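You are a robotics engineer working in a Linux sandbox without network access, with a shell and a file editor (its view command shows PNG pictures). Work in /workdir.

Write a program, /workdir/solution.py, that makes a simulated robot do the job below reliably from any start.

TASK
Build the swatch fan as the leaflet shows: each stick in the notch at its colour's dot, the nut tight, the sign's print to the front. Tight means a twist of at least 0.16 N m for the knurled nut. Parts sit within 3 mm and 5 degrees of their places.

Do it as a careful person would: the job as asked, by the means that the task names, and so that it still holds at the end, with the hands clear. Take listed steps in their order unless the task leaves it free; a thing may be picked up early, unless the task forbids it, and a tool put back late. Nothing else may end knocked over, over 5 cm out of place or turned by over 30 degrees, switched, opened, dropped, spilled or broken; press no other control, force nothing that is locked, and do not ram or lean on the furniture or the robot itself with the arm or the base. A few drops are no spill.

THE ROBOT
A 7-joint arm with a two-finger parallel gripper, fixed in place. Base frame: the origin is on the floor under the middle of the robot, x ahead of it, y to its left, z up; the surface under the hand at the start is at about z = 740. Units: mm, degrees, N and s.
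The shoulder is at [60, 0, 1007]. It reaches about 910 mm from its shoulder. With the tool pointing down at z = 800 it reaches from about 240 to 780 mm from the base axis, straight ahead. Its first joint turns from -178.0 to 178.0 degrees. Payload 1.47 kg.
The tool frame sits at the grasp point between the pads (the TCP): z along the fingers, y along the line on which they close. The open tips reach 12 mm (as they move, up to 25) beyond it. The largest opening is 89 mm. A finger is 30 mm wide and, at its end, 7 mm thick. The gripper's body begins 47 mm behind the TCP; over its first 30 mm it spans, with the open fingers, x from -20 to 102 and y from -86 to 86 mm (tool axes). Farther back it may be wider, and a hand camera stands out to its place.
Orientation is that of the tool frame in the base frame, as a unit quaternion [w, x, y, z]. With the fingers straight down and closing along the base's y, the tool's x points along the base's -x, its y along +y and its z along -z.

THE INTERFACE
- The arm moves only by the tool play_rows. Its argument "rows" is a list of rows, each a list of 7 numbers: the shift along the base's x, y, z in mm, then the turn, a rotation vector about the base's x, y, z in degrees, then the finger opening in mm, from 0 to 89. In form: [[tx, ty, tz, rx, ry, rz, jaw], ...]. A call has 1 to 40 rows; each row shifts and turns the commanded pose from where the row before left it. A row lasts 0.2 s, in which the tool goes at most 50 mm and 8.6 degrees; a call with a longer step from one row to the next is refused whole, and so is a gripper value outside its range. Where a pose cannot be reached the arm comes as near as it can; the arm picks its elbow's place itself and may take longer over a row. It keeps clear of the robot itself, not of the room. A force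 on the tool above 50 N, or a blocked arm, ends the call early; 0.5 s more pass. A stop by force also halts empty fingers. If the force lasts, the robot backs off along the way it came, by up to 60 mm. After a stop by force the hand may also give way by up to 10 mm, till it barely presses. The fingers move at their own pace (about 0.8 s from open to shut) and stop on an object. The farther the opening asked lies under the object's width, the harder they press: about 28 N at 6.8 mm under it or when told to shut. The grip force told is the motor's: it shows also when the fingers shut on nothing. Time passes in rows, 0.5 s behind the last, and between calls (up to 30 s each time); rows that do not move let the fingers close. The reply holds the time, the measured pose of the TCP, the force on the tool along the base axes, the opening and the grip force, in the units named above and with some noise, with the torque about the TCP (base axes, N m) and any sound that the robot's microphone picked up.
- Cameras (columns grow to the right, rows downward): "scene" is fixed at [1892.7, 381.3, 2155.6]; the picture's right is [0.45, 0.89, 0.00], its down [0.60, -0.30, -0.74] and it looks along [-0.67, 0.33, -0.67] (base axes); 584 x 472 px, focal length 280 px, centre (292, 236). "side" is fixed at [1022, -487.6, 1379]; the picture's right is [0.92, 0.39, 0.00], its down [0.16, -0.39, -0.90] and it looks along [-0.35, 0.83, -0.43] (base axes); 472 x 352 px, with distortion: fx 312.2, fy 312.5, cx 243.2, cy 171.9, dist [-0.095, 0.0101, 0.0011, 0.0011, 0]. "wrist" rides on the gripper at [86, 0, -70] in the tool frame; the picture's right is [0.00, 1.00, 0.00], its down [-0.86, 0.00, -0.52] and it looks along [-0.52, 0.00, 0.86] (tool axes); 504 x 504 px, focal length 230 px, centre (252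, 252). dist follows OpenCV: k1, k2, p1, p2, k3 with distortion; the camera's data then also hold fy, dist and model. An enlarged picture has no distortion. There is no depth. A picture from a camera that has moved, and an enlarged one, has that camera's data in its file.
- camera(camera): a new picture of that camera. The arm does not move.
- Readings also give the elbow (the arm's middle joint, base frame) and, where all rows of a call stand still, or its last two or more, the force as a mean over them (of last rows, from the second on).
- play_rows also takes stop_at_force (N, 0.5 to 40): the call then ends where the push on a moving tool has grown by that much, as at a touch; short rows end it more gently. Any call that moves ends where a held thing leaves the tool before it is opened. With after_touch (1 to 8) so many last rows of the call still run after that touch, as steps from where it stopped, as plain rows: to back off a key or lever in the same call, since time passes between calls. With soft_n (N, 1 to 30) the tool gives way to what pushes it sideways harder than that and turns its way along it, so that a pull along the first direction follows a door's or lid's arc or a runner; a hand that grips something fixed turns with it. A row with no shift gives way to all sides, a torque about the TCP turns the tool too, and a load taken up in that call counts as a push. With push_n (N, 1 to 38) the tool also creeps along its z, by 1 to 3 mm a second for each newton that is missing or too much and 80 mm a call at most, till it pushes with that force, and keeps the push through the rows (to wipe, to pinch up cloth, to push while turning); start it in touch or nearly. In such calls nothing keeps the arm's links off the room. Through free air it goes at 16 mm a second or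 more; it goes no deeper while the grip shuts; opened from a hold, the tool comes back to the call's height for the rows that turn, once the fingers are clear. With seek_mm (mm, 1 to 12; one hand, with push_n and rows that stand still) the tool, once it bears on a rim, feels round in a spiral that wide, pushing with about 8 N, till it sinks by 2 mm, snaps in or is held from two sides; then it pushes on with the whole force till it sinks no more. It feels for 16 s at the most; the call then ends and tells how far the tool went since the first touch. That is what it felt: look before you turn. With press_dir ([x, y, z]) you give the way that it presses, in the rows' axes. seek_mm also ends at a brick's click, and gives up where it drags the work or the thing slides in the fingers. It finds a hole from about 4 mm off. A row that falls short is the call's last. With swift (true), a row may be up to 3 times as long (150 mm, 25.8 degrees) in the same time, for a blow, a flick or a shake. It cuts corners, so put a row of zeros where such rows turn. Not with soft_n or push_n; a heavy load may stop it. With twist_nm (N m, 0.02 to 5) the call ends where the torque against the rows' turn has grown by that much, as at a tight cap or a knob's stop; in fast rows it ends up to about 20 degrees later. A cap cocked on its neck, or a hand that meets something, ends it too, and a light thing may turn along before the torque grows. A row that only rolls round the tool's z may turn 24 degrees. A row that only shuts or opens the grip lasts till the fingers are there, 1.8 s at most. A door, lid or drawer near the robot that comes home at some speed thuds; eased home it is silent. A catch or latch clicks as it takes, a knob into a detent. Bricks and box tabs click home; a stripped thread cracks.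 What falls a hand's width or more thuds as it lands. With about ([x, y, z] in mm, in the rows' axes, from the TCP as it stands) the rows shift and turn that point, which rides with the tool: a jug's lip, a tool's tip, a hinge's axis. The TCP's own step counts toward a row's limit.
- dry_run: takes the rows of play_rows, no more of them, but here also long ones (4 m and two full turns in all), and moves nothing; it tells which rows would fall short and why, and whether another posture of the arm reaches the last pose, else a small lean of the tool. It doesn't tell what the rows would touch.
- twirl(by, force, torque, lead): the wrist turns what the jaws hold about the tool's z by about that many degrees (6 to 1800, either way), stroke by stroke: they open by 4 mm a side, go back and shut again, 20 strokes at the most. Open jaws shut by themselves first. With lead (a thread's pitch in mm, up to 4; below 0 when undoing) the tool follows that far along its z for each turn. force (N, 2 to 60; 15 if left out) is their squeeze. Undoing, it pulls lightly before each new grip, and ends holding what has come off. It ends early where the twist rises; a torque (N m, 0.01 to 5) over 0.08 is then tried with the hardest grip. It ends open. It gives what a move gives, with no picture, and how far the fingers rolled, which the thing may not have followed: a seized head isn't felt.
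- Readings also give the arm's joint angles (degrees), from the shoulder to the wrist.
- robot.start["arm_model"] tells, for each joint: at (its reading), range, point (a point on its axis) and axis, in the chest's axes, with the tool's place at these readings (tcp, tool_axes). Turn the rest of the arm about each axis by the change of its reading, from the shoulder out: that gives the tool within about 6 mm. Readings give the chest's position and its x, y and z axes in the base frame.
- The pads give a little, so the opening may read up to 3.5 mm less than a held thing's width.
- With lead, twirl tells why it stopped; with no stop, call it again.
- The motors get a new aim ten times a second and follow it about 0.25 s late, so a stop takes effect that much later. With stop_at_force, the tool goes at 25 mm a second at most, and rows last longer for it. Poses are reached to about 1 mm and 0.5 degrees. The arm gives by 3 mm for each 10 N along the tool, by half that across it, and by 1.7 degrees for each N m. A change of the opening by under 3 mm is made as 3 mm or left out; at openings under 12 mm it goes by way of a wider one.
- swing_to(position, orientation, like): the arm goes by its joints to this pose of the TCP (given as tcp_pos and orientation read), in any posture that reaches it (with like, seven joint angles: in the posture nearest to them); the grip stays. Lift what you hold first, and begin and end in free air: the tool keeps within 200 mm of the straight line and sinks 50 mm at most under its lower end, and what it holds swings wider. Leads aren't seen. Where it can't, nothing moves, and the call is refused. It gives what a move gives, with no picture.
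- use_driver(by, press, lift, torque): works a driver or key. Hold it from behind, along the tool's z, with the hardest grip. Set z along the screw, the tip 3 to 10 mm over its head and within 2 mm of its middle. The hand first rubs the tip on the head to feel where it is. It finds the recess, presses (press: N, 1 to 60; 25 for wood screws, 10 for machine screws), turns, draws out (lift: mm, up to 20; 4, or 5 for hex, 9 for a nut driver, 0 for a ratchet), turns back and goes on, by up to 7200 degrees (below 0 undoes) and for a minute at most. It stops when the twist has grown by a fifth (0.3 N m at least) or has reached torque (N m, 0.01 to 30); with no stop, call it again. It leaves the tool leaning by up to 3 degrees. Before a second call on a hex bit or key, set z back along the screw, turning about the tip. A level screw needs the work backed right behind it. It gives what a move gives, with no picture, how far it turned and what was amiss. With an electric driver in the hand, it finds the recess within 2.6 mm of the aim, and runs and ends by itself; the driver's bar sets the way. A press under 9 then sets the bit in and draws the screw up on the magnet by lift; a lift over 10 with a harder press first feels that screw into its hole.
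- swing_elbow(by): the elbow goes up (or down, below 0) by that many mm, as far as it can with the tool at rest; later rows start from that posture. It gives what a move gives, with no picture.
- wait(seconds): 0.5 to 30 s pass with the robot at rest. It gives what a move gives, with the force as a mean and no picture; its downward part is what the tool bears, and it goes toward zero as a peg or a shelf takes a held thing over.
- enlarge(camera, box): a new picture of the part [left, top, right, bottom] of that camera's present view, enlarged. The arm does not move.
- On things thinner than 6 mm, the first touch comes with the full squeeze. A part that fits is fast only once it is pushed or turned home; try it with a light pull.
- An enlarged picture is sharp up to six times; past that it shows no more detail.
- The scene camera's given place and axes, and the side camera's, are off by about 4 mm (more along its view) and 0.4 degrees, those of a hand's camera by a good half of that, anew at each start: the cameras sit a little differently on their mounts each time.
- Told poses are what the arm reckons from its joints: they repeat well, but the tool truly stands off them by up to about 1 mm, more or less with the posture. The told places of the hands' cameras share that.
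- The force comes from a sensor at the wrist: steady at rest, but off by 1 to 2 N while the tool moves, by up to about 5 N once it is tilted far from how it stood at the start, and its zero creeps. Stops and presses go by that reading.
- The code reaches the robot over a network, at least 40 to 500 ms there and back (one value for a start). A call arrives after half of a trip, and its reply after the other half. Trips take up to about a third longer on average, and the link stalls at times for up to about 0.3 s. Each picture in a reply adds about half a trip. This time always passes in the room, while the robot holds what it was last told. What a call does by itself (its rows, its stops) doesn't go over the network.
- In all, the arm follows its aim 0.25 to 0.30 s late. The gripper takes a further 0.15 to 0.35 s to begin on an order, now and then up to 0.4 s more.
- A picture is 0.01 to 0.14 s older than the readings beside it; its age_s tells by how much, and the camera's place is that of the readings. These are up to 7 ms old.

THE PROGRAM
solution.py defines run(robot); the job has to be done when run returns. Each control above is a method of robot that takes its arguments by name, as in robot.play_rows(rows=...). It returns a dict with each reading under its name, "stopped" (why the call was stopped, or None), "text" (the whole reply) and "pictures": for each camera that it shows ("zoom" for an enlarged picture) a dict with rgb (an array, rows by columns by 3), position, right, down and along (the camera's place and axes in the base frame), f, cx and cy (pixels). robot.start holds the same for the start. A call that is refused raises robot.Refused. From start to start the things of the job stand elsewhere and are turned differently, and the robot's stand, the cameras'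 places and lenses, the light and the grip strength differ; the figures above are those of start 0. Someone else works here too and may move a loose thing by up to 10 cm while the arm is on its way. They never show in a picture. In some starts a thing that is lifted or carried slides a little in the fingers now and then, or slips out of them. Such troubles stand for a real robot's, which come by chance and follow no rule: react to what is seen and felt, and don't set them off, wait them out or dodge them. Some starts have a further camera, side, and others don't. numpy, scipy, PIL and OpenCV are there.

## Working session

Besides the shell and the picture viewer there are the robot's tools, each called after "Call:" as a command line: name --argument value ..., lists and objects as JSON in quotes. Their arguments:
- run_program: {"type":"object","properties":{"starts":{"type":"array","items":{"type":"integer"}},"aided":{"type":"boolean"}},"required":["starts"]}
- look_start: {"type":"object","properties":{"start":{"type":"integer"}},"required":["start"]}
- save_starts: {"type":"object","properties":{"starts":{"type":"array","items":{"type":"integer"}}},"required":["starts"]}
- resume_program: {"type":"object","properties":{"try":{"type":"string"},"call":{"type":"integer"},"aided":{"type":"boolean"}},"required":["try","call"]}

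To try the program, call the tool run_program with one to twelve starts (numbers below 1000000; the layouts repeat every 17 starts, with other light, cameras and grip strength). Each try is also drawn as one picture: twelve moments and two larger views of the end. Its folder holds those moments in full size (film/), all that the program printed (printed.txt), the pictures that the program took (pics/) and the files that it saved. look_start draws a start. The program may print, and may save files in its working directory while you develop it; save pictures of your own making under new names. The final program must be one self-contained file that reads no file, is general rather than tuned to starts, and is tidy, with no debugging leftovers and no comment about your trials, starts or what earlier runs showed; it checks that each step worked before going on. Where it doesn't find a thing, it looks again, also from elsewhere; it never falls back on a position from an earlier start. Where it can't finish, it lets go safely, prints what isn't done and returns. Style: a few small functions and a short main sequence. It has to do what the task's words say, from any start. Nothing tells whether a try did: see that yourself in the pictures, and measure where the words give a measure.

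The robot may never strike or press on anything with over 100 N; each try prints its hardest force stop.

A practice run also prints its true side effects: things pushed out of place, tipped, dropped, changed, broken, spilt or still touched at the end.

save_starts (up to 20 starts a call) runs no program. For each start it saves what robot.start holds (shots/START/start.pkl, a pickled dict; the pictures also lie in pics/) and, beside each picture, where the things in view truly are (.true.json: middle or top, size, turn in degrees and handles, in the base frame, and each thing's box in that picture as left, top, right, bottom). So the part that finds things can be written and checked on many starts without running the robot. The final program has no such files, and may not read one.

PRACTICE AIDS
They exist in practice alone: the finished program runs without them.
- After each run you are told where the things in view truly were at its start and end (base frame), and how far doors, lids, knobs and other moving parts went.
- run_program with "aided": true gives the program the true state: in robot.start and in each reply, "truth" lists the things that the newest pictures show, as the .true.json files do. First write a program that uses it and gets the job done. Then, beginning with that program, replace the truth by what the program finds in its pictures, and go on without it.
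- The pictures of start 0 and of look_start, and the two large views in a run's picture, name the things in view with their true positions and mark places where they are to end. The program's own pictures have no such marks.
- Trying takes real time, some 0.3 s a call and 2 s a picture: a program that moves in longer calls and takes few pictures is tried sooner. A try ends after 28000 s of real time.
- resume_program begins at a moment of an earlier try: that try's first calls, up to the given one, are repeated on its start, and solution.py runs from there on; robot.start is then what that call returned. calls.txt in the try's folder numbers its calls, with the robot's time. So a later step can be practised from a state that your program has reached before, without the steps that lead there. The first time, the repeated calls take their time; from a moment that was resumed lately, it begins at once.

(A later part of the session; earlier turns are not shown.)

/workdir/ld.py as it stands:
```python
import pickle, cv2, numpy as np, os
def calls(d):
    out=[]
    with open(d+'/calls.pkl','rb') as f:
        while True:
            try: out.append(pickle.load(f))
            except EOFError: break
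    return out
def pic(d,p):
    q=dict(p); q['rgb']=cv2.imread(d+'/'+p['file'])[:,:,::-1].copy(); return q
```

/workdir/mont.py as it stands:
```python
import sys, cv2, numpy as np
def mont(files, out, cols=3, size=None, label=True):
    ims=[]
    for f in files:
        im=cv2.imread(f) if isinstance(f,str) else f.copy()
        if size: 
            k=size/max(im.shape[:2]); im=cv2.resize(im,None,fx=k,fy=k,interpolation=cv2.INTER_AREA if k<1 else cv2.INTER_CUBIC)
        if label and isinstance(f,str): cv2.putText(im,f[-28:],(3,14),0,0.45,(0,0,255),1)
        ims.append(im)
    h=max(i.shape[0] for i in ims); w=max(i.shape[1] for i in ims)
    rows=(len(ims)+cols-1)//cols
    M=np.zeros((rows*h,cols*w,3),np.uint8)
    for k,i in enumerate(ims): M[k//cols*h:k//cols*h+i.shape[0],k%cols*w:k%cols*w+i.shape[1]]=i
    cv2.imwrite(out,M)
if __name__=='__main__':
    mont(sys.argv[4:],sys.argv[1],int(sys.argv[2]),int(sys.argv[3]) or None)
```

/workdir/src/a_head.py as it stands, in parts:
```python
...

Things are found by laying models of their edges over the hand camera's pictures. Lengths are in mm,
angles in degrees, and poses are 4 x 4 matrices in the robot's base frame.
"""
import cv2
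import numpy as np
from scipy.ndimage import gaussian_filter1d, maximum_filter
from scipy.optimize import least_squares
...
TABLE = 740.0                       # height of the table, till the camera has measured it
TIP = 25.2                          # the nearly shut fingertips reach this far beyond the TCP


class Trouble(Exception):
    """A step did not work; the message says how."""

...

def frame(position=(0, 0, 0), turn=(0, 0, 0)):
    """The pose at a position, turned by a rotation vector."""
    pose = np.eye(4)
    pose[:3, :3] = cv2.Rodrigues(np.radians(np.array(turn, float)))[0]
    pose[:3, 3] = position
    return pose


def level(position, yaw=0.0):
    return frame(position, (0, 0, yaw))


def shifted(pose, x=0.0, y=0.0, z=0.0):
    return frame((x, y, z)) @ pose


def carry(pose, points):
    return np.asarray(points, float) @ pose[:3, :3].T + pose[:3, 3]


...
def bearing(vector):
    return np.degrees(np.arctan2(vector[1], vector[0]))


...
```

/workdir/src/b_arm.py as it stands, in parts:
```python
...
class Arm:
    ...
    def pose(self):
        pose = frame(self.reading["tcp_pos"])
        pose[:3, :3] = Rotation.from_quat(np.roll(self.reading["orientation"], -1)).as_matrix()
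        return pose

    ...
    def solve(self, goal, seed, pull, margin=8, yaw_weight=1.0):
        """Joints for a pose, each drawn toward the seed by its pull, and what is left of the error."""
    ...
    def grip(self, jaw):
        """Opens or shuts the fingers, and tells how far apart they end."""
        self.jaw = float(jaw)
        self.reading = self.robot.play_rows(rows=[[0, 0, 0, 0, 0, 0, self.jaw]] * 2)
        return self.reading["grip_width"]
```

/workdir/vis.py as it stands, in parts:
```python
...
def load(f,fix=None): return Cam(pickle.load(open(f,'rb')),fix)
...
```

View /workdir/v/mo1.png

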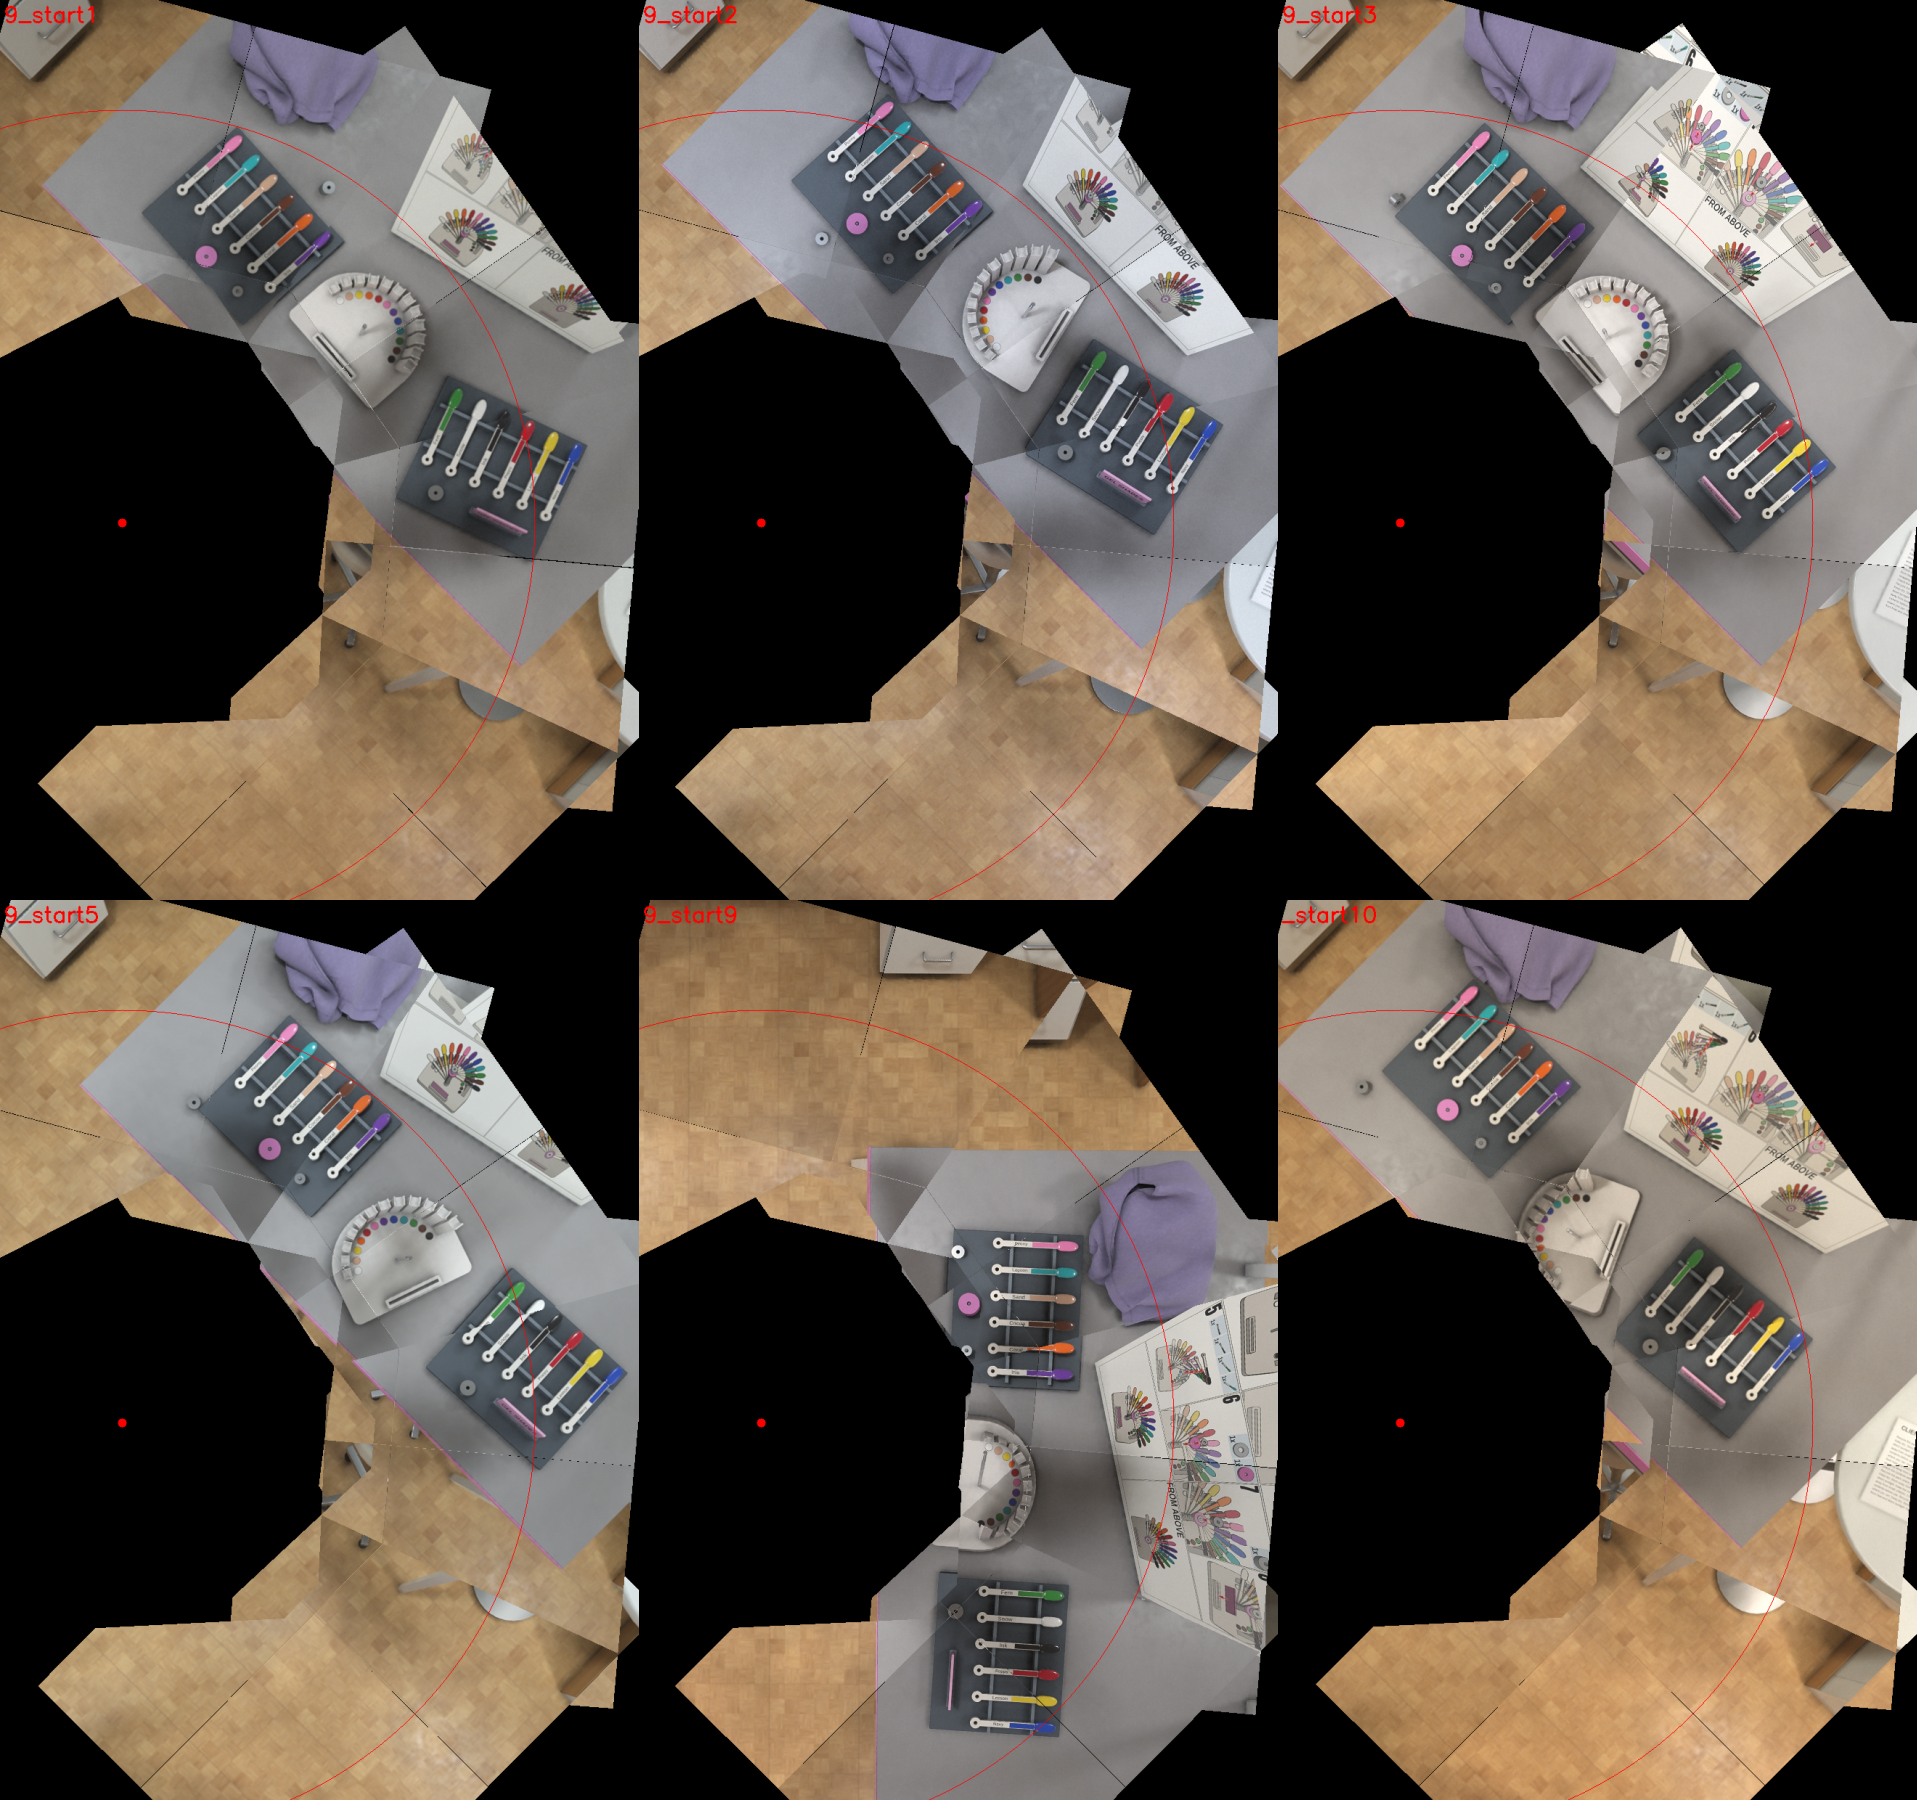

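View /workdir/v/mo2.png

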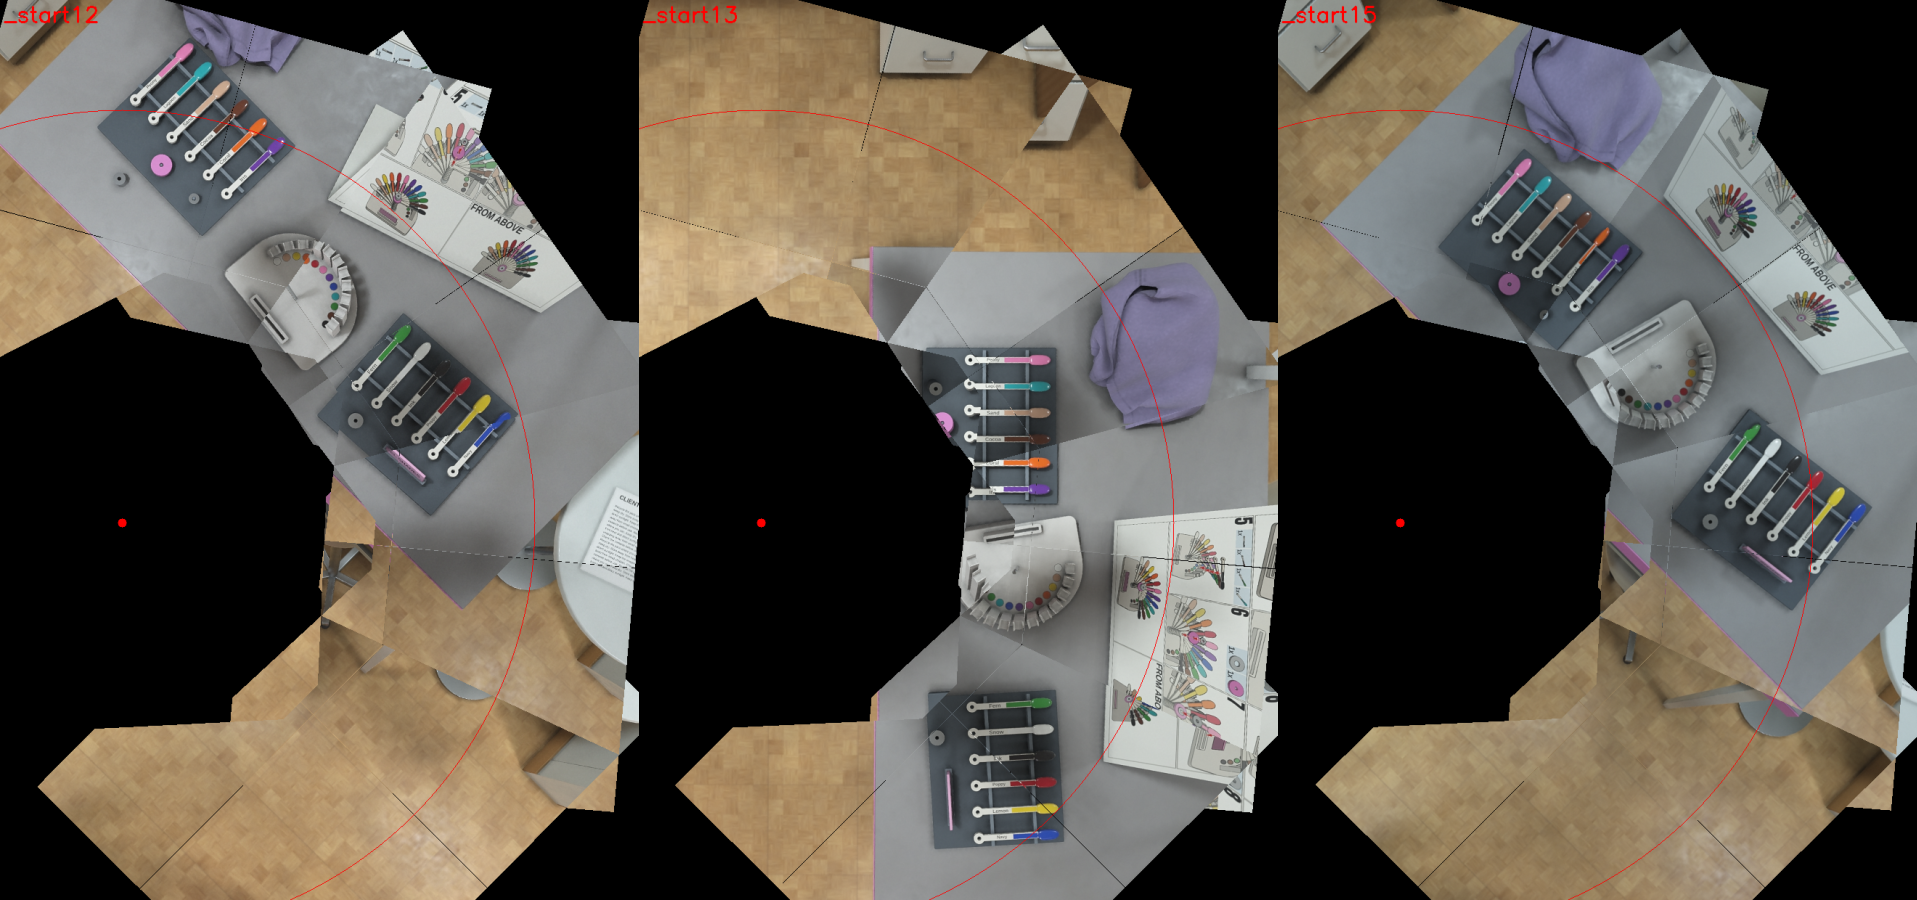

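```bash
cd /workdir && ls runs/008_start4 | grep -v -E "_(done|hand|lying|on)\.(pkl|png)" | tr '\n' ' '; python3 - <<'E'
from ld import *
for s in (3,15,7,16):
    seen={}
    for n,name,kw,o in calls(f'runs/009_start{s}'):
        for t in o.get('truth',[]) if isinstance(o.get('truth'),list) else o.get('truth',{}).get('things',[]):
            if 'collar' in t['name']: seen[n]=(t['centre'],t['size'],t['foot_top_z'])
    print(s,seen)
E
R=runs/008_start4; S=runs/006_start4; python3 mont.py v/a.png 4 420 $R/white_hand.png $R/red_hand.png $R/black_hand.png $R/red_on.png $R/collar_hand.png $R/disc_hand.png $R/washer_hand.png $R/black_done.png $S/c60.png $S/slot0.png $S/nut0.png $S/sign0.png
```

```text
calls.txt collar_held.pkl collar_held.png collar_low.pkl collar_low.png collar_over.pkl collar_over.png end.pkl end.png film film.png log.txt pics printed.txt solution.py 3 {3: ([52.0, 557.0, 750.0], [22.0, 22.0, 12.0], [736.0, 765.0])}
15 {0: ([264.0, 303.0, 746.0], [22.0, 22.0, 12.0], [740.0, 752.0]), 1: ([264.0, 303.0, 746.0], [22.0, 22.0, 12.0], [740.0, 752.0]), 2: ([264.0, 303.0, 746.0], [22.0, 22.0, 12.0], [740.0, 752.0]), 3: ([264.0, 303.0, 746.0], [22.0, 22.0, 12.0], [740.0, 752.0]), 4: ([264.0, 303.0, 746.0], [22.0, 22.0, 12.0], [740.0, 752.0]), 5: ([264.0, 303.0, 746.0], [22.0, 22.0, 12.0], [740.0, 752.0]), 6: ([264.0, 303.0, 746.0], [22.0, 22.0, 12.0], [740.0, 752.0]), 7: ([264.0, 303.0, 746.0], [22.0, 22.0, 12.0], [740.0, 752.0]), 8: ([264.0, 303.0, 746.0], [22.0, 22.0, 12.0], [740.0, 752.0]), 9: ([264.0, 303.0, 746.0], [22.0, 22.0, 12.0], [740.0, 752.0]), 10: ([264.0, 303.0, 746.0], [22.0, 22.0, 12.0], [740.0, 752.0]), 11: ([264.0, 303.0, 746.0], [22.0, 22.0, 12.0], [740.0, 752.0]), 12: ([264.0, 303.0, 746.0], [22.0, 22.0, 12.0], [740.0, 752.0]), 13: ([264.0, 303.0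, 746.0], [22.0, 22.0, 12.0], [740.0, 752.0]), 14: ([264.0, 303.0, 746.0], [22.0, 22.0, 12.0], [740.0, 752.0]), 15: ([264.0, 303.0, 746.0], [22.0, 22.0, 12.0], [740.0, 752.0]), 16: ([264.0, 303.0, 746.0], [22.0, 22.0, 12.0], [740.0, 752.0]), 17: ([264.0, 303.0, 746.0], [22.0, 22.0, 12.0], [740.0, 752.0]), 18: ([264.0, 303.0, 746.0], [22.0, 22.0, 12.0], [740.0, 752.0]), 19: ([264.0, 303.0, 746.0], [22.0, 22.0, 12.0], [740.0, 752.0]), 20: ([264.0, 303.0, 746.0], [22.0, 22.0, 12.0], [740.0, 752.0]), 21: ([264.0, 303.0, 746.0], [22.0, 22.0, 12.0], [740.0, 752.0]), 22: ([264.0, 303.0, 746.0], [22.0, 22.0, 12.0], [740.0, 752.0]), 23: ([264.0, 303.0, 746.0], [22.0, 22.0, 12.0], [740.0, 752.0]), 24: ([264.0, 303.0, 746.0], [22.0, 22.0, 12.0], [740.0, 752.0])}
7 {0: ([348.0, 207.0, 751.0], [22.0, 22.0, 12.0], [738.0, 764.0]), 1: ([348.0, 207.0, 751.0], [22.0, 22.0, 12.0], [738.0, 764.0])}
16 {0: ([143.0, 516.0, 754.0], [22.0, 22.0, 12.0], [748.0, 760.0]), 1: ([143.0, 516.0, 754.0], [22.0, 22.0, 12.0], [748.0, 760.0])}
```

View /workdir/v/a.png

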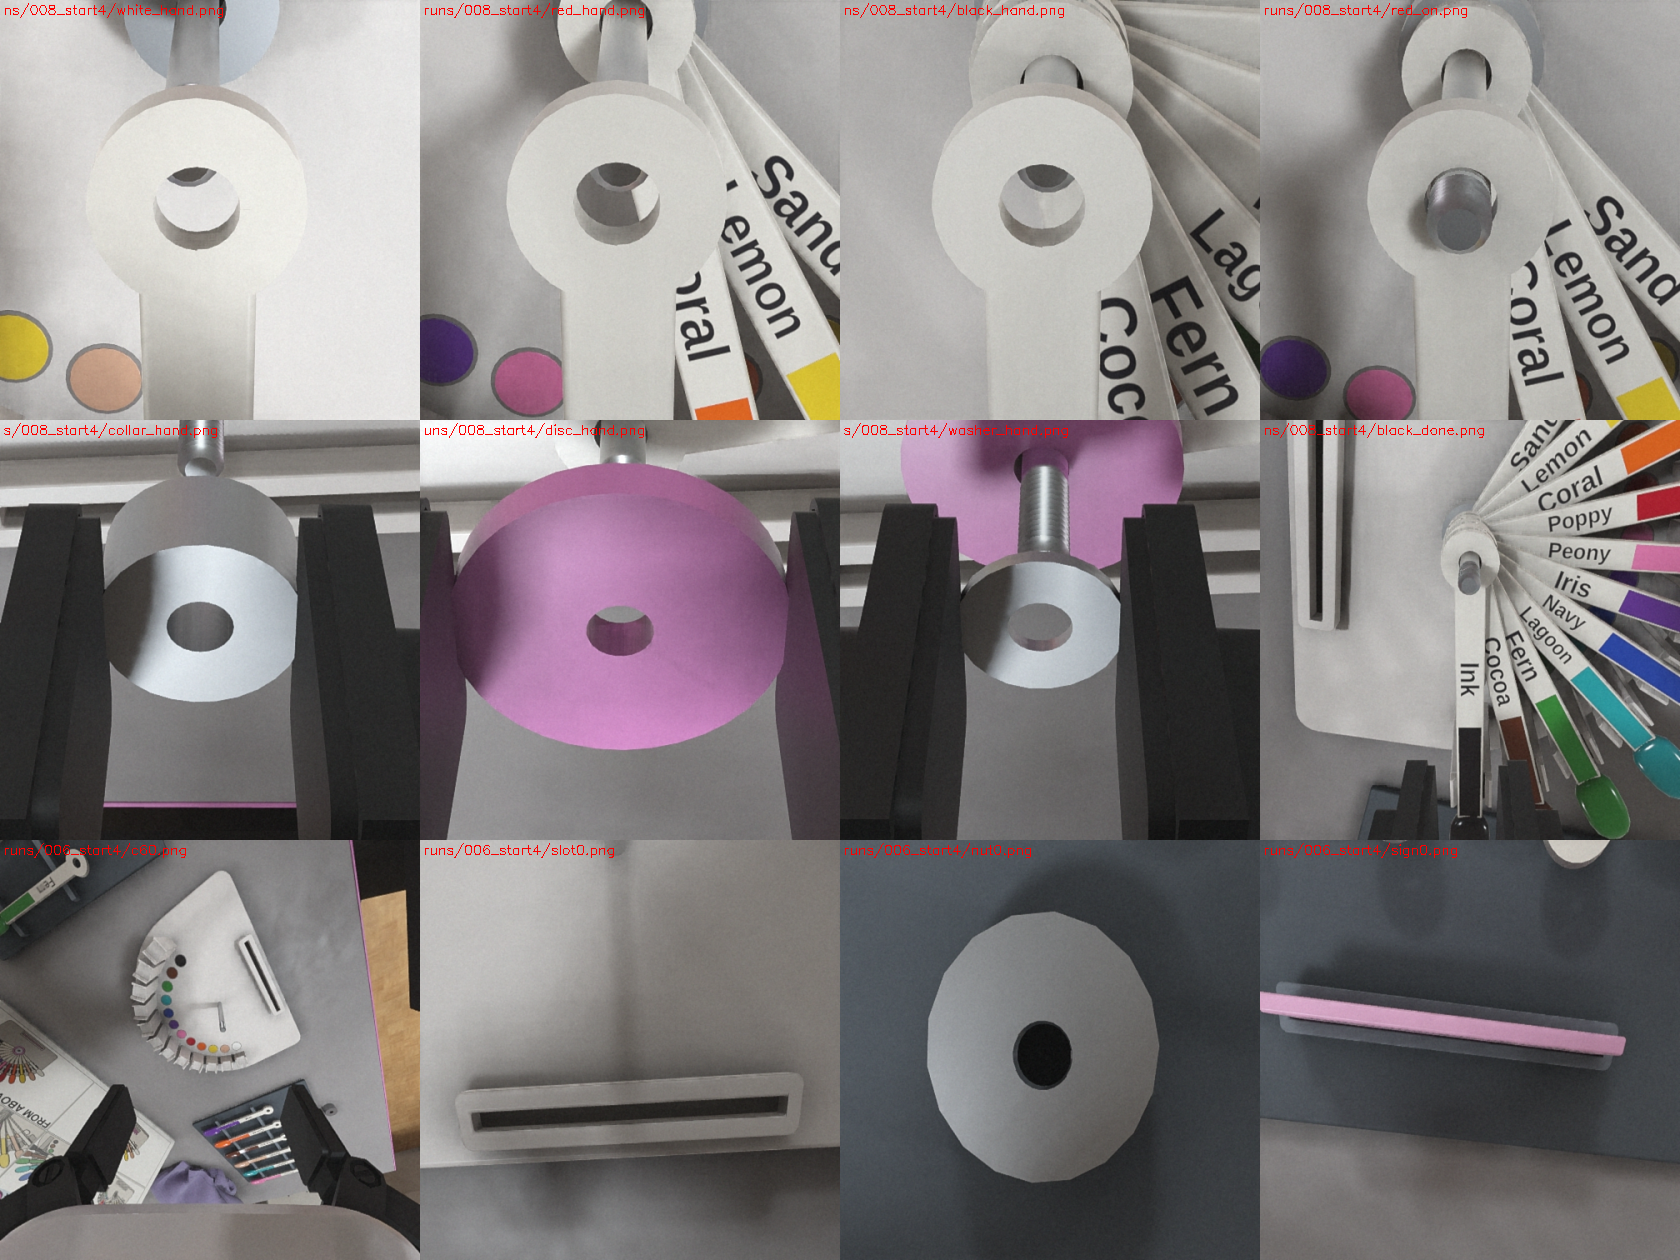

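```bash
cd /workdir && cat > src/c_shapes.py <<'E'
# ------------------------------------------------------------------ shapes
# A shape is a table of points on a thing's edges, in the thing's own frame. A row holds the point, the
# edge's direction, the normals of the two faces that meet there, and the point's weight.

def arc(radius, centre=(0, 0), start=0, end=360, count=40):
    """Points of an outline, anticlockwise, with its direction; two radii give an ellipse."""
    angles = np.radians(start + (end - start) * (np.arange(count) + 0.5) / count)
    return np.c_[np.c_[np.cos(angles), np.sin(angles)] * radius + centre, np.c_[-np.sin(angles), np.cos(angles)] * radius]


def line(start, end, count):
    way = np.subtract(end, start)
    return np.c_[start + np.outer((np.arange(count) + 0.5) / count, way), np.tile(way, (count, 1))]


def oblong(length, width, y=0.0, corner=0.4):
    x, half = length / 2, width / 2
    return np.vstack([line((corner - x, y - half), (x - corner, y - half), 24), line((x, y - half + corner), (x, y + half - corner), 5),
                      line((x - corner, y + half), (corner - x, y + half), 24), line((-x, y + half - corner), (-x, y - half + corner), 5)])


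def rim(outline, z=0.0, weight=1.0, lower=False, hole=False):
    """The upper or lower edge of an upright wall along an outline."""
    way = outline[:, 2:] / np.linalg.norm(outline[:, 2:], axis=1, keepdims=True)
    zero, outward = np.zeros(len(way)), way[:, ::-1] * ((-1, 1) if hole else (1, -1))
    return np.c_[outline[:, :2], zero + z, way, zero, outward, zero, zero, zero, zero + (-1 if lower else 1), zero + weight / len(way)]


def wall(outline, height, weight=1.0, hole=False):
    return np.vstack([rim(outline, 0, weight, hole=hole), rim(outline, -height, weight / 2, True, hole)])


def ring_shape(radius, bore, height):
    return np.vstack([wall(arc(radius, count=56), height), wall(arc(bore, count=32), height, hole=True)])


def stick_shape(length):
    """A stick from its eye up to that length; x runs from the hole toward the tip."""
    sides = np.vstack([line((9, -5), (min(length, 98), -5), 24), line((min(length, 98), 5), (9, 5), 24)])
    parts = [wall(arc(9, start=38, end=322, count=48), 4), wall(arc(3.5, count=32), 4, hole=True), wall(sides, 4, length / 70)]
    return np.vstack(parts + [rim(arc((17, 8), (119, 0), -140, 140), -1)] * (length > 100))


def sign_shape():
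    heights = np.linspace(-2, -22, 8)
    corners = [[45 * x, 2 * y, z, 0, 0, 1, x, 0, 0, 0, y, 0, 0.025] for x in (-1, 1) for y in (-1, 1) for z in heights]
    return np.vstack([wall(oblong(90, 4), 34), corners])


def notch_angle(number):
    return 170 - number * 160 / 11


def dot_place(number):
    return carry(level((0, 0, 0), notch_angle(number)), (69, 0, 0))


def stand_shape():
    """The plate with its dots and the sign's slot; the post is the origin, and y runs to the fan's middle."""
    dots = [rim(arc(radius, dot_place(number)[:2], count=14), weight=0.15) for number in range(12) for radius in (6.3, 7.25)]
    border = [line((-112, -5), (-112, -60), 12), line((-100, -73), (100, -73), 36), line((112, -60), (112, -5), 12)]
    return np.vstack(dots + [rim(np.vstack(border)), rim(oblong(91.4, 5.2, SLOT_Y), SLOT_RIM, hole=True)])


def visible(shape, pose, eye):
    """The rows of a shape that face a camera at eye, without a bore's far end where its wall hides that."""
    sight = carry(np.linalg.inv(pose), eye) - shape[:, :3]
    sight /= np.linalg.norm(sight, axis=1, keepdims=True)
    by_wall, by_face = (sight * shape[:, 6:9]).sum(1), (sight * shape[:, 9:12]).sum(1)
    radius = np.linalg.norm(shape[:, :2], axis=1)
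    bore = np.isclose((shape[:, :2] * shape[:, 6:8]).sum(1), -radius) & (by_face < 0)
    way_out = shape[:, :2] + sight[:, :2] * np.ptp(shape[:, 2]) / np.maximum(abs(sight[:, 2:]), 1e-6)
    return shape[((by_wall > 0.08) | (by_face > 0.08)) & ~(bore & (np.linalg.norm(way_out, axis=1) > radius - 0.2))]


E
cat > src/d_view.py <<'E'
# ------------------------------------------------------------------ pictures

class View:
    """An undistorted picture with the edges in it, and the camera's place."""

    def __init__(self, rgb, focal, centre, told, mount, clear=None):
        self.rgb, self.focal, self.centre, self.told, self.mount = rgb.astype(np.float32), focal, centre, told, mount
        self.clear = np.ones(rgb.shape[:2], np.uint8) if clear is None else clear
        smooth = cv2.GaussianBlur(self.rgb, (0, 0), 0.9)
        slope = cv2.Sobel(smooth, cv2.CV_32F, 1, 0) + 1j * cv2.Sobel(smooth, cv2.CV_32F, 0, 1)
        doubled = (slope ** 2).sum(2)                   # a doubled angle makes light-dark the same as dark-light
        self.grain = 8 * np.median(abs(doubled[self.clear > 0])) + 60
        self.edges = np.dstack([doubled.real, doubled.imag]).astype(np.float32)
        self.lines = self.edges * (self.clear / (abs(doubled) + self.grain))[..., None].astype(np.float32)

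    @property
    def pose(self):
        """The camera's place, set right by the error of its mount."""
        return self.told @ frame(self.mount[:3], self.mount[3:])

    def pixels(self, points, pose=None):
        pose = self.pose if pose is None else pose
        local = (points - pose[:3, 3]) @ pose[:3, :3]
        return local[..., :2] / np.maximum(local[..., 2:], 1) * self.focal + self.centre

    def on_plane(self, pixels, z):
        pose, flat = self.pose, (np.asarray(pixels, float) - self.centre) / self.focal
        rays = flat @ pose[:3, :2].T + pose[:3, 2]
        return pose[:3, 3] + rays * (z - pose[2, 3]) / np.minimum(rays[..., 2:], -0.05)

    def scale(self, point):
        """Pixels to the mm at a point."""
        return self.focal / max((point - self.pose[:3, 3]) @ self.pose[:3, 2], 1)

    def from_above(self, z, step):
        """The picture as a camera at the same place would see it straight down, at step mm a pixel on the plane z."""
        eye, (rows, columns) = self.pose[:3, 3], self.clear.shape
        corners = self.on_plane([(0, 0), (columns, 0), (0, rows), (columns, rows)], z)
        (left, near), (right, far) = np.clip([corners.min(0), corners.max(0)], eye - 450, eye + 450)[:, :2]
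        x, y = np.meshgrid(np.arange(left, right + step, step), np.arange(far, near - step, -step))
        pixels = self.pixels(np.dstack([x, y, np.full_like(x, z)]))
        smooth = cv2.GaussianBlur(self.rgb, (0, 0), max(0.3, 0.4 * step * self.scale(corners.mean(0))))
        clear = cv2.erode(sample(self.clear, pixels), np.ones((5, 5)))
        clear[0, 0] = 1
        return View(sample(smooth, pixels, cv2.BORDER_REPLICATE), (eye[2] - z) / step, np.array([eye[0] - left, far - eye[1]]) / step,
                    frame(eye, (180, 0, 0)), np.zeros(6), clear)

    def outline(self, rows, poses):
        """Where the rows of a shape fall in the picture, and the unit normals of the edges there."""
        points = rows[:, :3] @ np.swapaxes(poses[..., :3, :3], -1, -2) + poses[..., None, :3, 3]
        pixels = self.pixels(points)
        way = self.pixels(points + 0.1 * rows[:, 3:6] @ np.swapaxes(poses[..., :3, :3], -1, -2)) - pixels
        return pixels, way[..., ::-1] * (1, -1) / (np.linalg.norm(way, axis=-1, keepdims=True) + 1e-9)

    def colour(self, points):
        return np.median(sample(self.rgb, self.pixels(points)[None])[0], axis=0)

    def shows(self, points):
        return sample(self.clear, self.pixels(np.reshape(points, (1, -1, 3)))).all()


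def sample(image, pixels, border=cv2.BORDER_CONSTANT):
    return cv2.remap(image, np.clip(pixels, -99, 9999).astype(np.float32), None, cv2.INTER_LINEAR, borderMode=border)


def doubled(normals):
    return np.stack([normals[..., 0] ** 2 - normals[..., 1] ** 2, 2 * normals[..., 0] * normals[..., 1]], -1)


def hand_boxes(jaw):
    """The room that the gripper takes, as lowest and highest corners in the tool frame."""
    half = jaw / 2
    finger = [((-12, half, 10), (12, half + 8, TIP)), ((-16, half, -5), (16, half + 14, 10)),
              ((-18, half, -15), (18, half + 22, -5)), ((-20, 0, -47), (20, half + 44, -15))]
    mirrored = [((low[0], -high[1], low[2]), (high[0], -low[1], high[2])) for low, high in finger]
    return np.array(finger + mirrored + [((-25, -86, -200), (110, 86, -47))], float)


def view_of(picture, hand, jaw, mount):
    """A view of the hand camera in which the gripper is masked out."""
    told = frame(picture["position"])
    told[:3, :3] = Rotation.from_matrix(np.array([picture["right"], picture["down"], picture["along"]]).T).as_matrix()
    focal, centre = picture["f"], np.array([picture["cx"], picture["cy"]]) - 0.5
    clear = np.zeros(picture["rgb"].shape[:2], np.uint8)
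    clear[2:int(np.clip(centre[1] + 0.64 * focal, 3, len(clear) - 2)), 2:-2] = 1
    for box in hand_boxes(jaw)[:-1]:
        corners = carry(np.linalg.inv(told) @ hand, list(product(*(box + [[-1.5], [1.5]]).T)))
        cv2.fillConvexPoly(clear, cv2.convexHull((corners[:, :2] / corners[:, 2:] * focal + centre).astype(np.int32)), 0)
    clear[0, 0] = 1
    return View(picture["rgb"], focal, centre, told, mount, clear)


# ------------------------------------------------------------------ matching

def matches(above, shape, rests, count, block=110):
    """The places at which a shape, lying in one of the rest poses, agrees best with a view from above."""
    best, which = np.zeros(above.clear.shape, np.float32), np.zeros(above.clear.shape, int)
    anchors = [carry(rest, np.average(shape[:, :3], 0, shape[:, 12])) for rest in rests]
    border = 120
    lines = cv2.copyMakeBorder(above.lines, *[border] * 4, cv2.BORDER_CONSTANT)
    for top, left in product(range(0, best.shape[0], block), range(0, best.shape[1], block)):
        area = np.s_[top:top + block, left:left + block]
        rows, columns = best[area].shape
        middle = np.array([left + columns // 2, top + rows // 2])
        for index, (rest, anchor) in enumerate(zip(rests, anchors) if above.clear[area].sum() > 20 else ()):
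            pose = shifted(rest, *(above.on_plane(middle, anchor[2]) - anchor))
            edges = visible(shape, pose, above.pose[:3, 3])
            pixels, normals = above.outline(edges, pose)
            offsets = np.clip(np.rint(pixels - middle), -border, border).astype(int)
            (x, y), (width, height) = offsets.min(0), np.ptp(offsets, axis=0) + 1
            stamp = np.zeros((height, width, 2), np.float32)
            np.add.at(stamp, (offsets[:, 1] - y, offsets[:, 0] - x), doubled(normals) * edges[:, 12:] / edges[:, 12].sum())
            window = lines[top + border + y:, left + border + x:][:rows + height - 1, :columns + width - 1]
            score = cv2.matchTemplate(np.ascontiguousarray(window), stamp, cv2.TM_CCORR)
            which[area][score > best[area]] = index
            best[area] = np.maximum(best[area], score)
    peaks = sorted(np.argwhere((best == maximum_filter(best, 11)) & (best > 0.3)), key=lambda peak: -best[tuple(peak)])
    found = [(above.on_plane(peak[::-1], anchors[which[tuple(peak)]][2]), which[tuple(peak)]) for peak in peaks[:count]]
    return [(place, shifted(rests[index], *(place - anchors[index]))) for place, index in found]


def best_spin(above, shape, pose, pivot, spins):
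    """The pose turned about an upright axis so that the shape agrees best with a view, and how well."""
    poses = np.array([level(pivot, spin) @ level(-pivot) @ pose for spin in spins])
    edges = shape[shape[:, 11] > 0]
    pixels, normals = above.outline(edges, poses)
    scores = (sample(above.lines, pixels) * doubled(normals)).sum(2) @ edges[:, 12] / edges[:, 12].sum()
    return poses[scores.argmax()], scores.max()


def trace(view, shape, pose, reach):
    """For each edge point in sight: its row, the picture's likeliest edge near it, the normal and the edge's strength."""
    edges = visible(shape, pose, view.pose[:3, 3])
    pixels, normals = view.outline(edges, pose)
    seen = sample(view.clear, pixels[None])[0] > 0
    seen[0] = True
    edges, pixels, normals = edges[seen], pixels[seen], normals[seen]
    span = max(reach * view.scale(pose[:3, 3]), 1.5)
    steps = np.arange(-np.ceil(span) - 1, np.ceil(span) + 1.1, 0.5)
    power = (sample(view.edges, pixels[:, None] + steps[:, None] * normals[:, None]) * doubled(normals)[:, None]).sum(2).clip(0)
    crest = (power[:, 2:-2] > power[:, 1:-3]) & (power[:, 2:-2] >= power[:, 3:-1])
    strength = crest * power[:, 2:-2] / (power[:, 2:-2] + view.grain)
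    each, pick = np.arange(len(edges)), (strength * np.exp(-(steps[2:-2] / span) ** 2)).argmax(1)
    before, peak, after = (np.sqrt(power[each, pick + shift]) for shift in (0, 2, 4))
    offsets = steps[pick + 2] + np.clip((after - before) / np.maximum(4 * peak - 2 * before - 2 * after, 1e-6), -0.5, 0.5)
    return edges, pixels + offsets[:, None] * normals, normals, strength[each, pick]


def fit(views, shape, pose, slack, reach=2.0, mount_slack=(0,) * 6):
    """Lays a shape over its edges in some views, and gives its pose and the share of its edges that are there.

    slack tells how far each shift and turn in the thing's frame may be off; mount_slack does so for the camera's mount.
    """
    slack, mount = np.r_[slack, mount_slack].astype(float), views[0].mount.copy()
    free = np.flatnonzero(slack)

    def unpack(shares):
        change = np.zeros(12)
        change[free] = shares * slack[free]
        return pose @ frame(change[:3], change[3:6]), mount + change[6:]

    def misses(shares):
        thing, camera = unpack(shares)
        return np.concatenate([((view.pixels(carry(thing, edges[:, :3]), view.told @ frame(camera[:3], camera[3:])) - spots) * normals).sum(1)
                               for view, (edges, spots, normals, _) in zip(views, traces)])

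    shares = np.zeros(len(free))
    for span in np.geomspace(reach, 0.25, 5):
        traces = [trace(view, shape, unpack(shares)[0], span) for view in views]
        scales = np.concatenate([np.full(len(found[0]), view.scale(pose[:3, 3])) for view, found in zip(views, traces)])
        weights, strengths = np.concatenate([found[0][:, 12] for found in traces]), np.concatenate([found[3] for found in traces])
        miss = misses(shares)
        slopes = np.array([misses(shares + 1e-3 * unit) - miss for unit in np.eye(len(free))]).T * 1e3
        step = np.zeros(len(free))
        for _ in range(5):
            trust = 10 * weights * strengths ** 2 / (0.3 + 0.04 * scales) ** 2 / (1 + ((miss + slopes @ step) / (0.3 + span * scales / 3)) ** 2) ** 2
            step = -np.linalg.solve(slopes.T * trust @ slopes + np.eye(len(free)), slopes.T * trust @ miss + shares)
        shares += step
        views[0].mount[:] = unpack(shares)[1]
    there = strengths * (abs(misses(shares)) < 0.8 + 0.12 * scales)
    expected = sum(visible(shape, pose, view.pose[:3, 3])[:, 12].sum() for view in views)
    return unpack(shares)[0], weights @ there / max(weights.sum(), 0.7 * expected)


E
python3 - <<'E'
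import re
p='/workdir/src/a_head.py'; s=open(p).read()
s=s.replace('import cv2\n','from itertools import product\n\nimport cv2\n').replace('gaussian_filter1d, maximum_filter','maximum_filter')
s=s.replace('''TIP = 25.2                          # the nearly shut fingertips reach this far beyond the TCP
''','''TIP = 25.2                          # the nearly shut fingertips reach this far beyond the TCP
PLATE = 14.0                        # the stand's plate above the table; the next heights count from the plate
POST, SEAT, SLOT_RIM = 80.0, 12.0, 10.0
SLOT_Y = -59.8
''')
open(p,'w').write(s)
E
cat > dv.py <<'E'
import pickle, cv2, numpy as np, sys, time
from ld import calls, pic
from mont import mont
import glob
for f in sorted(glob.glob('/workdir/src/[a-y]_*.py')): exec(compile(open(f).read(),f,'exec'))
CAM=np.eye(4); CAM[:3,3]=(86,0,-70); CAM[:3,:3]=Rotation.from_matrix(np.array([[0,1,0],[-0.8572,0,-0.515],[-0.515,0,0.8572]]).T).as_matrix()
def old(f,mount,jaw=0):
    d=pickle.load(open(f,'rb')); told=frame(d['position']); told[:3,:3]=np.array([d['right'],d['down'],d['along']]).T
    return view_of(d,told@np.linalg.inv(CAM),jaw,mount)
def pose_of(o):
    p=frame(o['tcp_pos']); p[:3,:3]=Rotation.from_quat(np.roll(o['orientation'],-1)).as_matrix(); return p
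def views_of(d,mount,only=None):
    out={}; last=None
    for n,name,kw,o in calls(d):
        if 'tcp_pos' in o: last=o
        if name=='enlarge' and (only is None or n in only):
            v=view_of(pic(d,o['pictures']['zoom']),pose_of(last),last['grip_width'],mount); v.hand=pose_of(last); v.n=n; out[n]=v
    return out
def draw(v,items,k=1,text='',crop=None):
    im=np.clip(v.rgb,0,255).astype(np.uint8)[:,:,::-1].copy(); im[v.clear==0]=im[v.clear==0]//2+np.array([60,0,0],np.uint8)
    im=cv2.resize(im,None,fx=k,fy=k,interpolation=cv2.INTER_CUBIC)
    for shape,pose in items:
        px,_=v.outline(visible(shape,pose,v.pose[:3,3]),pose)
        for p in px: cv2.circle(im,tuple(np.rint(np.clip((p+.5)*k-.5,-999,9999)*16).astype(int)),14,(0,0,255),-1,cv2.LINE_AA,4)
    if crop is not None:
        c=(v.pixels(crop[0])+.5)*k; r=int(crop[1]*v.scale(crop[0])*k); im=cv2.getRectSubPix(im,(2*r,2*r),(float(c[0]),float(c[1])))
        im=cv2.resize(im,(300,300))
    cv2.putText(im,text,(3,14),0,0.45,(0,255,0),1)
    return im
def truth(d,first=True):
    th={}
    for n,name,kw,o in calls(d):
        t=o.get('truth',[]); t=t if isinstance(t,list) else t.get('things',[])
        for x in t:
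            if not first or x['name'] not in th: th[x['name']]=x
    return th
np.set_printoptions(precision=2,suppress=True,linewidth=170)
E
cat > t2.py <<'E'
from dv import *
import json
th={}
for f in glob.glob('shots/4/pics/*.true.json'):
    for t in json.load(open(f))['things']: th[t['name']]=t
t=th['swatch fan stand']; print(t)
g=level((*t['centre'][:2],754),t['yaw'])@frame((0,-15,0))
mount=np.zeros(6); S=stand_shape()
vs=[old(f'runs/006_start4/cz{a}.pkl',mount,89) for a in (20,60,120,180,240,300,340)]
t0=time.time()
ps=[]
for v in vs:
    ab=v.from_above(754,1.0)
    m=matches(ab,rim(arc(7,dot_place(5)[:2],count=24)),[level((0,0,754))],20)
    r=max((best_spin(ab,S,p,pl,np.arange(0,360,1.5)) for pl,p in m),key=lambda x:x[1])
    p,s=fit([v],S,r[0],(5,5,10,.5,.5,3)); print(r[1].round(2),p[:3,3],bearing(p[:3,0]).round(2),s.round(2))
print(time.time()-t0)
p,s=fit(vs,S,g,(5,5,0,0,0,3),4,(3,3,3,.3,.3,.3)); print(p[:3,3],bearing(p[:3,0]),s,mount)
for v in vs:
    q,s=fit([v],S,p,(5,5,10,0,0,3),1); print(q[:3,3]-p[:3,3],(bearing(q[:3,0])-bearing(p[:3,0])).round(2),s.round(2))
mont([draw(v,[(S,p)],2) for v in vs[1:5:3]],'v/a.png',2,None,False)
E
python3 t2.py
```

```text
{'name': 'swatch fan stand', 'centre': [449.0, 24.0, 787.0], 'size': [224.0, 176.0, 94.0], 'yaw': -87.0, 'tilt': 0, 'foot_top_z': [740.0, 834.0], 'box': [228, 309, 307, 368]}
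0.64 [435.27  22.83 755.08] -87.38 0.67
0.67 [435.49  23.91 755.34] -87.46 0.62
0.72 [434.75  24.75 755.31] -87.3 0.68
0.76 [433.55  24.65 755.07] -87.31 0.63
0.71 [432.98  23.48 754.98] -87.38 0.73
0.65 [433.63  22.37 754.98] -87.38 0.68
0.64 [434.56  22.38 755.08] -87.39 0.67
2.8617405891418457
[434.24  23.57 754.  ] -87.33160989927882 0.6669347372235281 [ 1.8  -1.16  0.72  0.03 -0.15 -0.12]
[-0.03 -0.09  0.15] -0.0 0.65
[-0.01  0.13 -0.09] -0.04 0.63
[-0.01  0.02  0.12] 0.06 0.68
[ 0.04  0.03 -0.09] 0.02 0.63
[0.02 0.03 0.03] 0.0 0.73
[-0.04 -0.07  0.28] -0.01 0.69
[ 0.02  0.03 -0.09] -0.02 0.67
```

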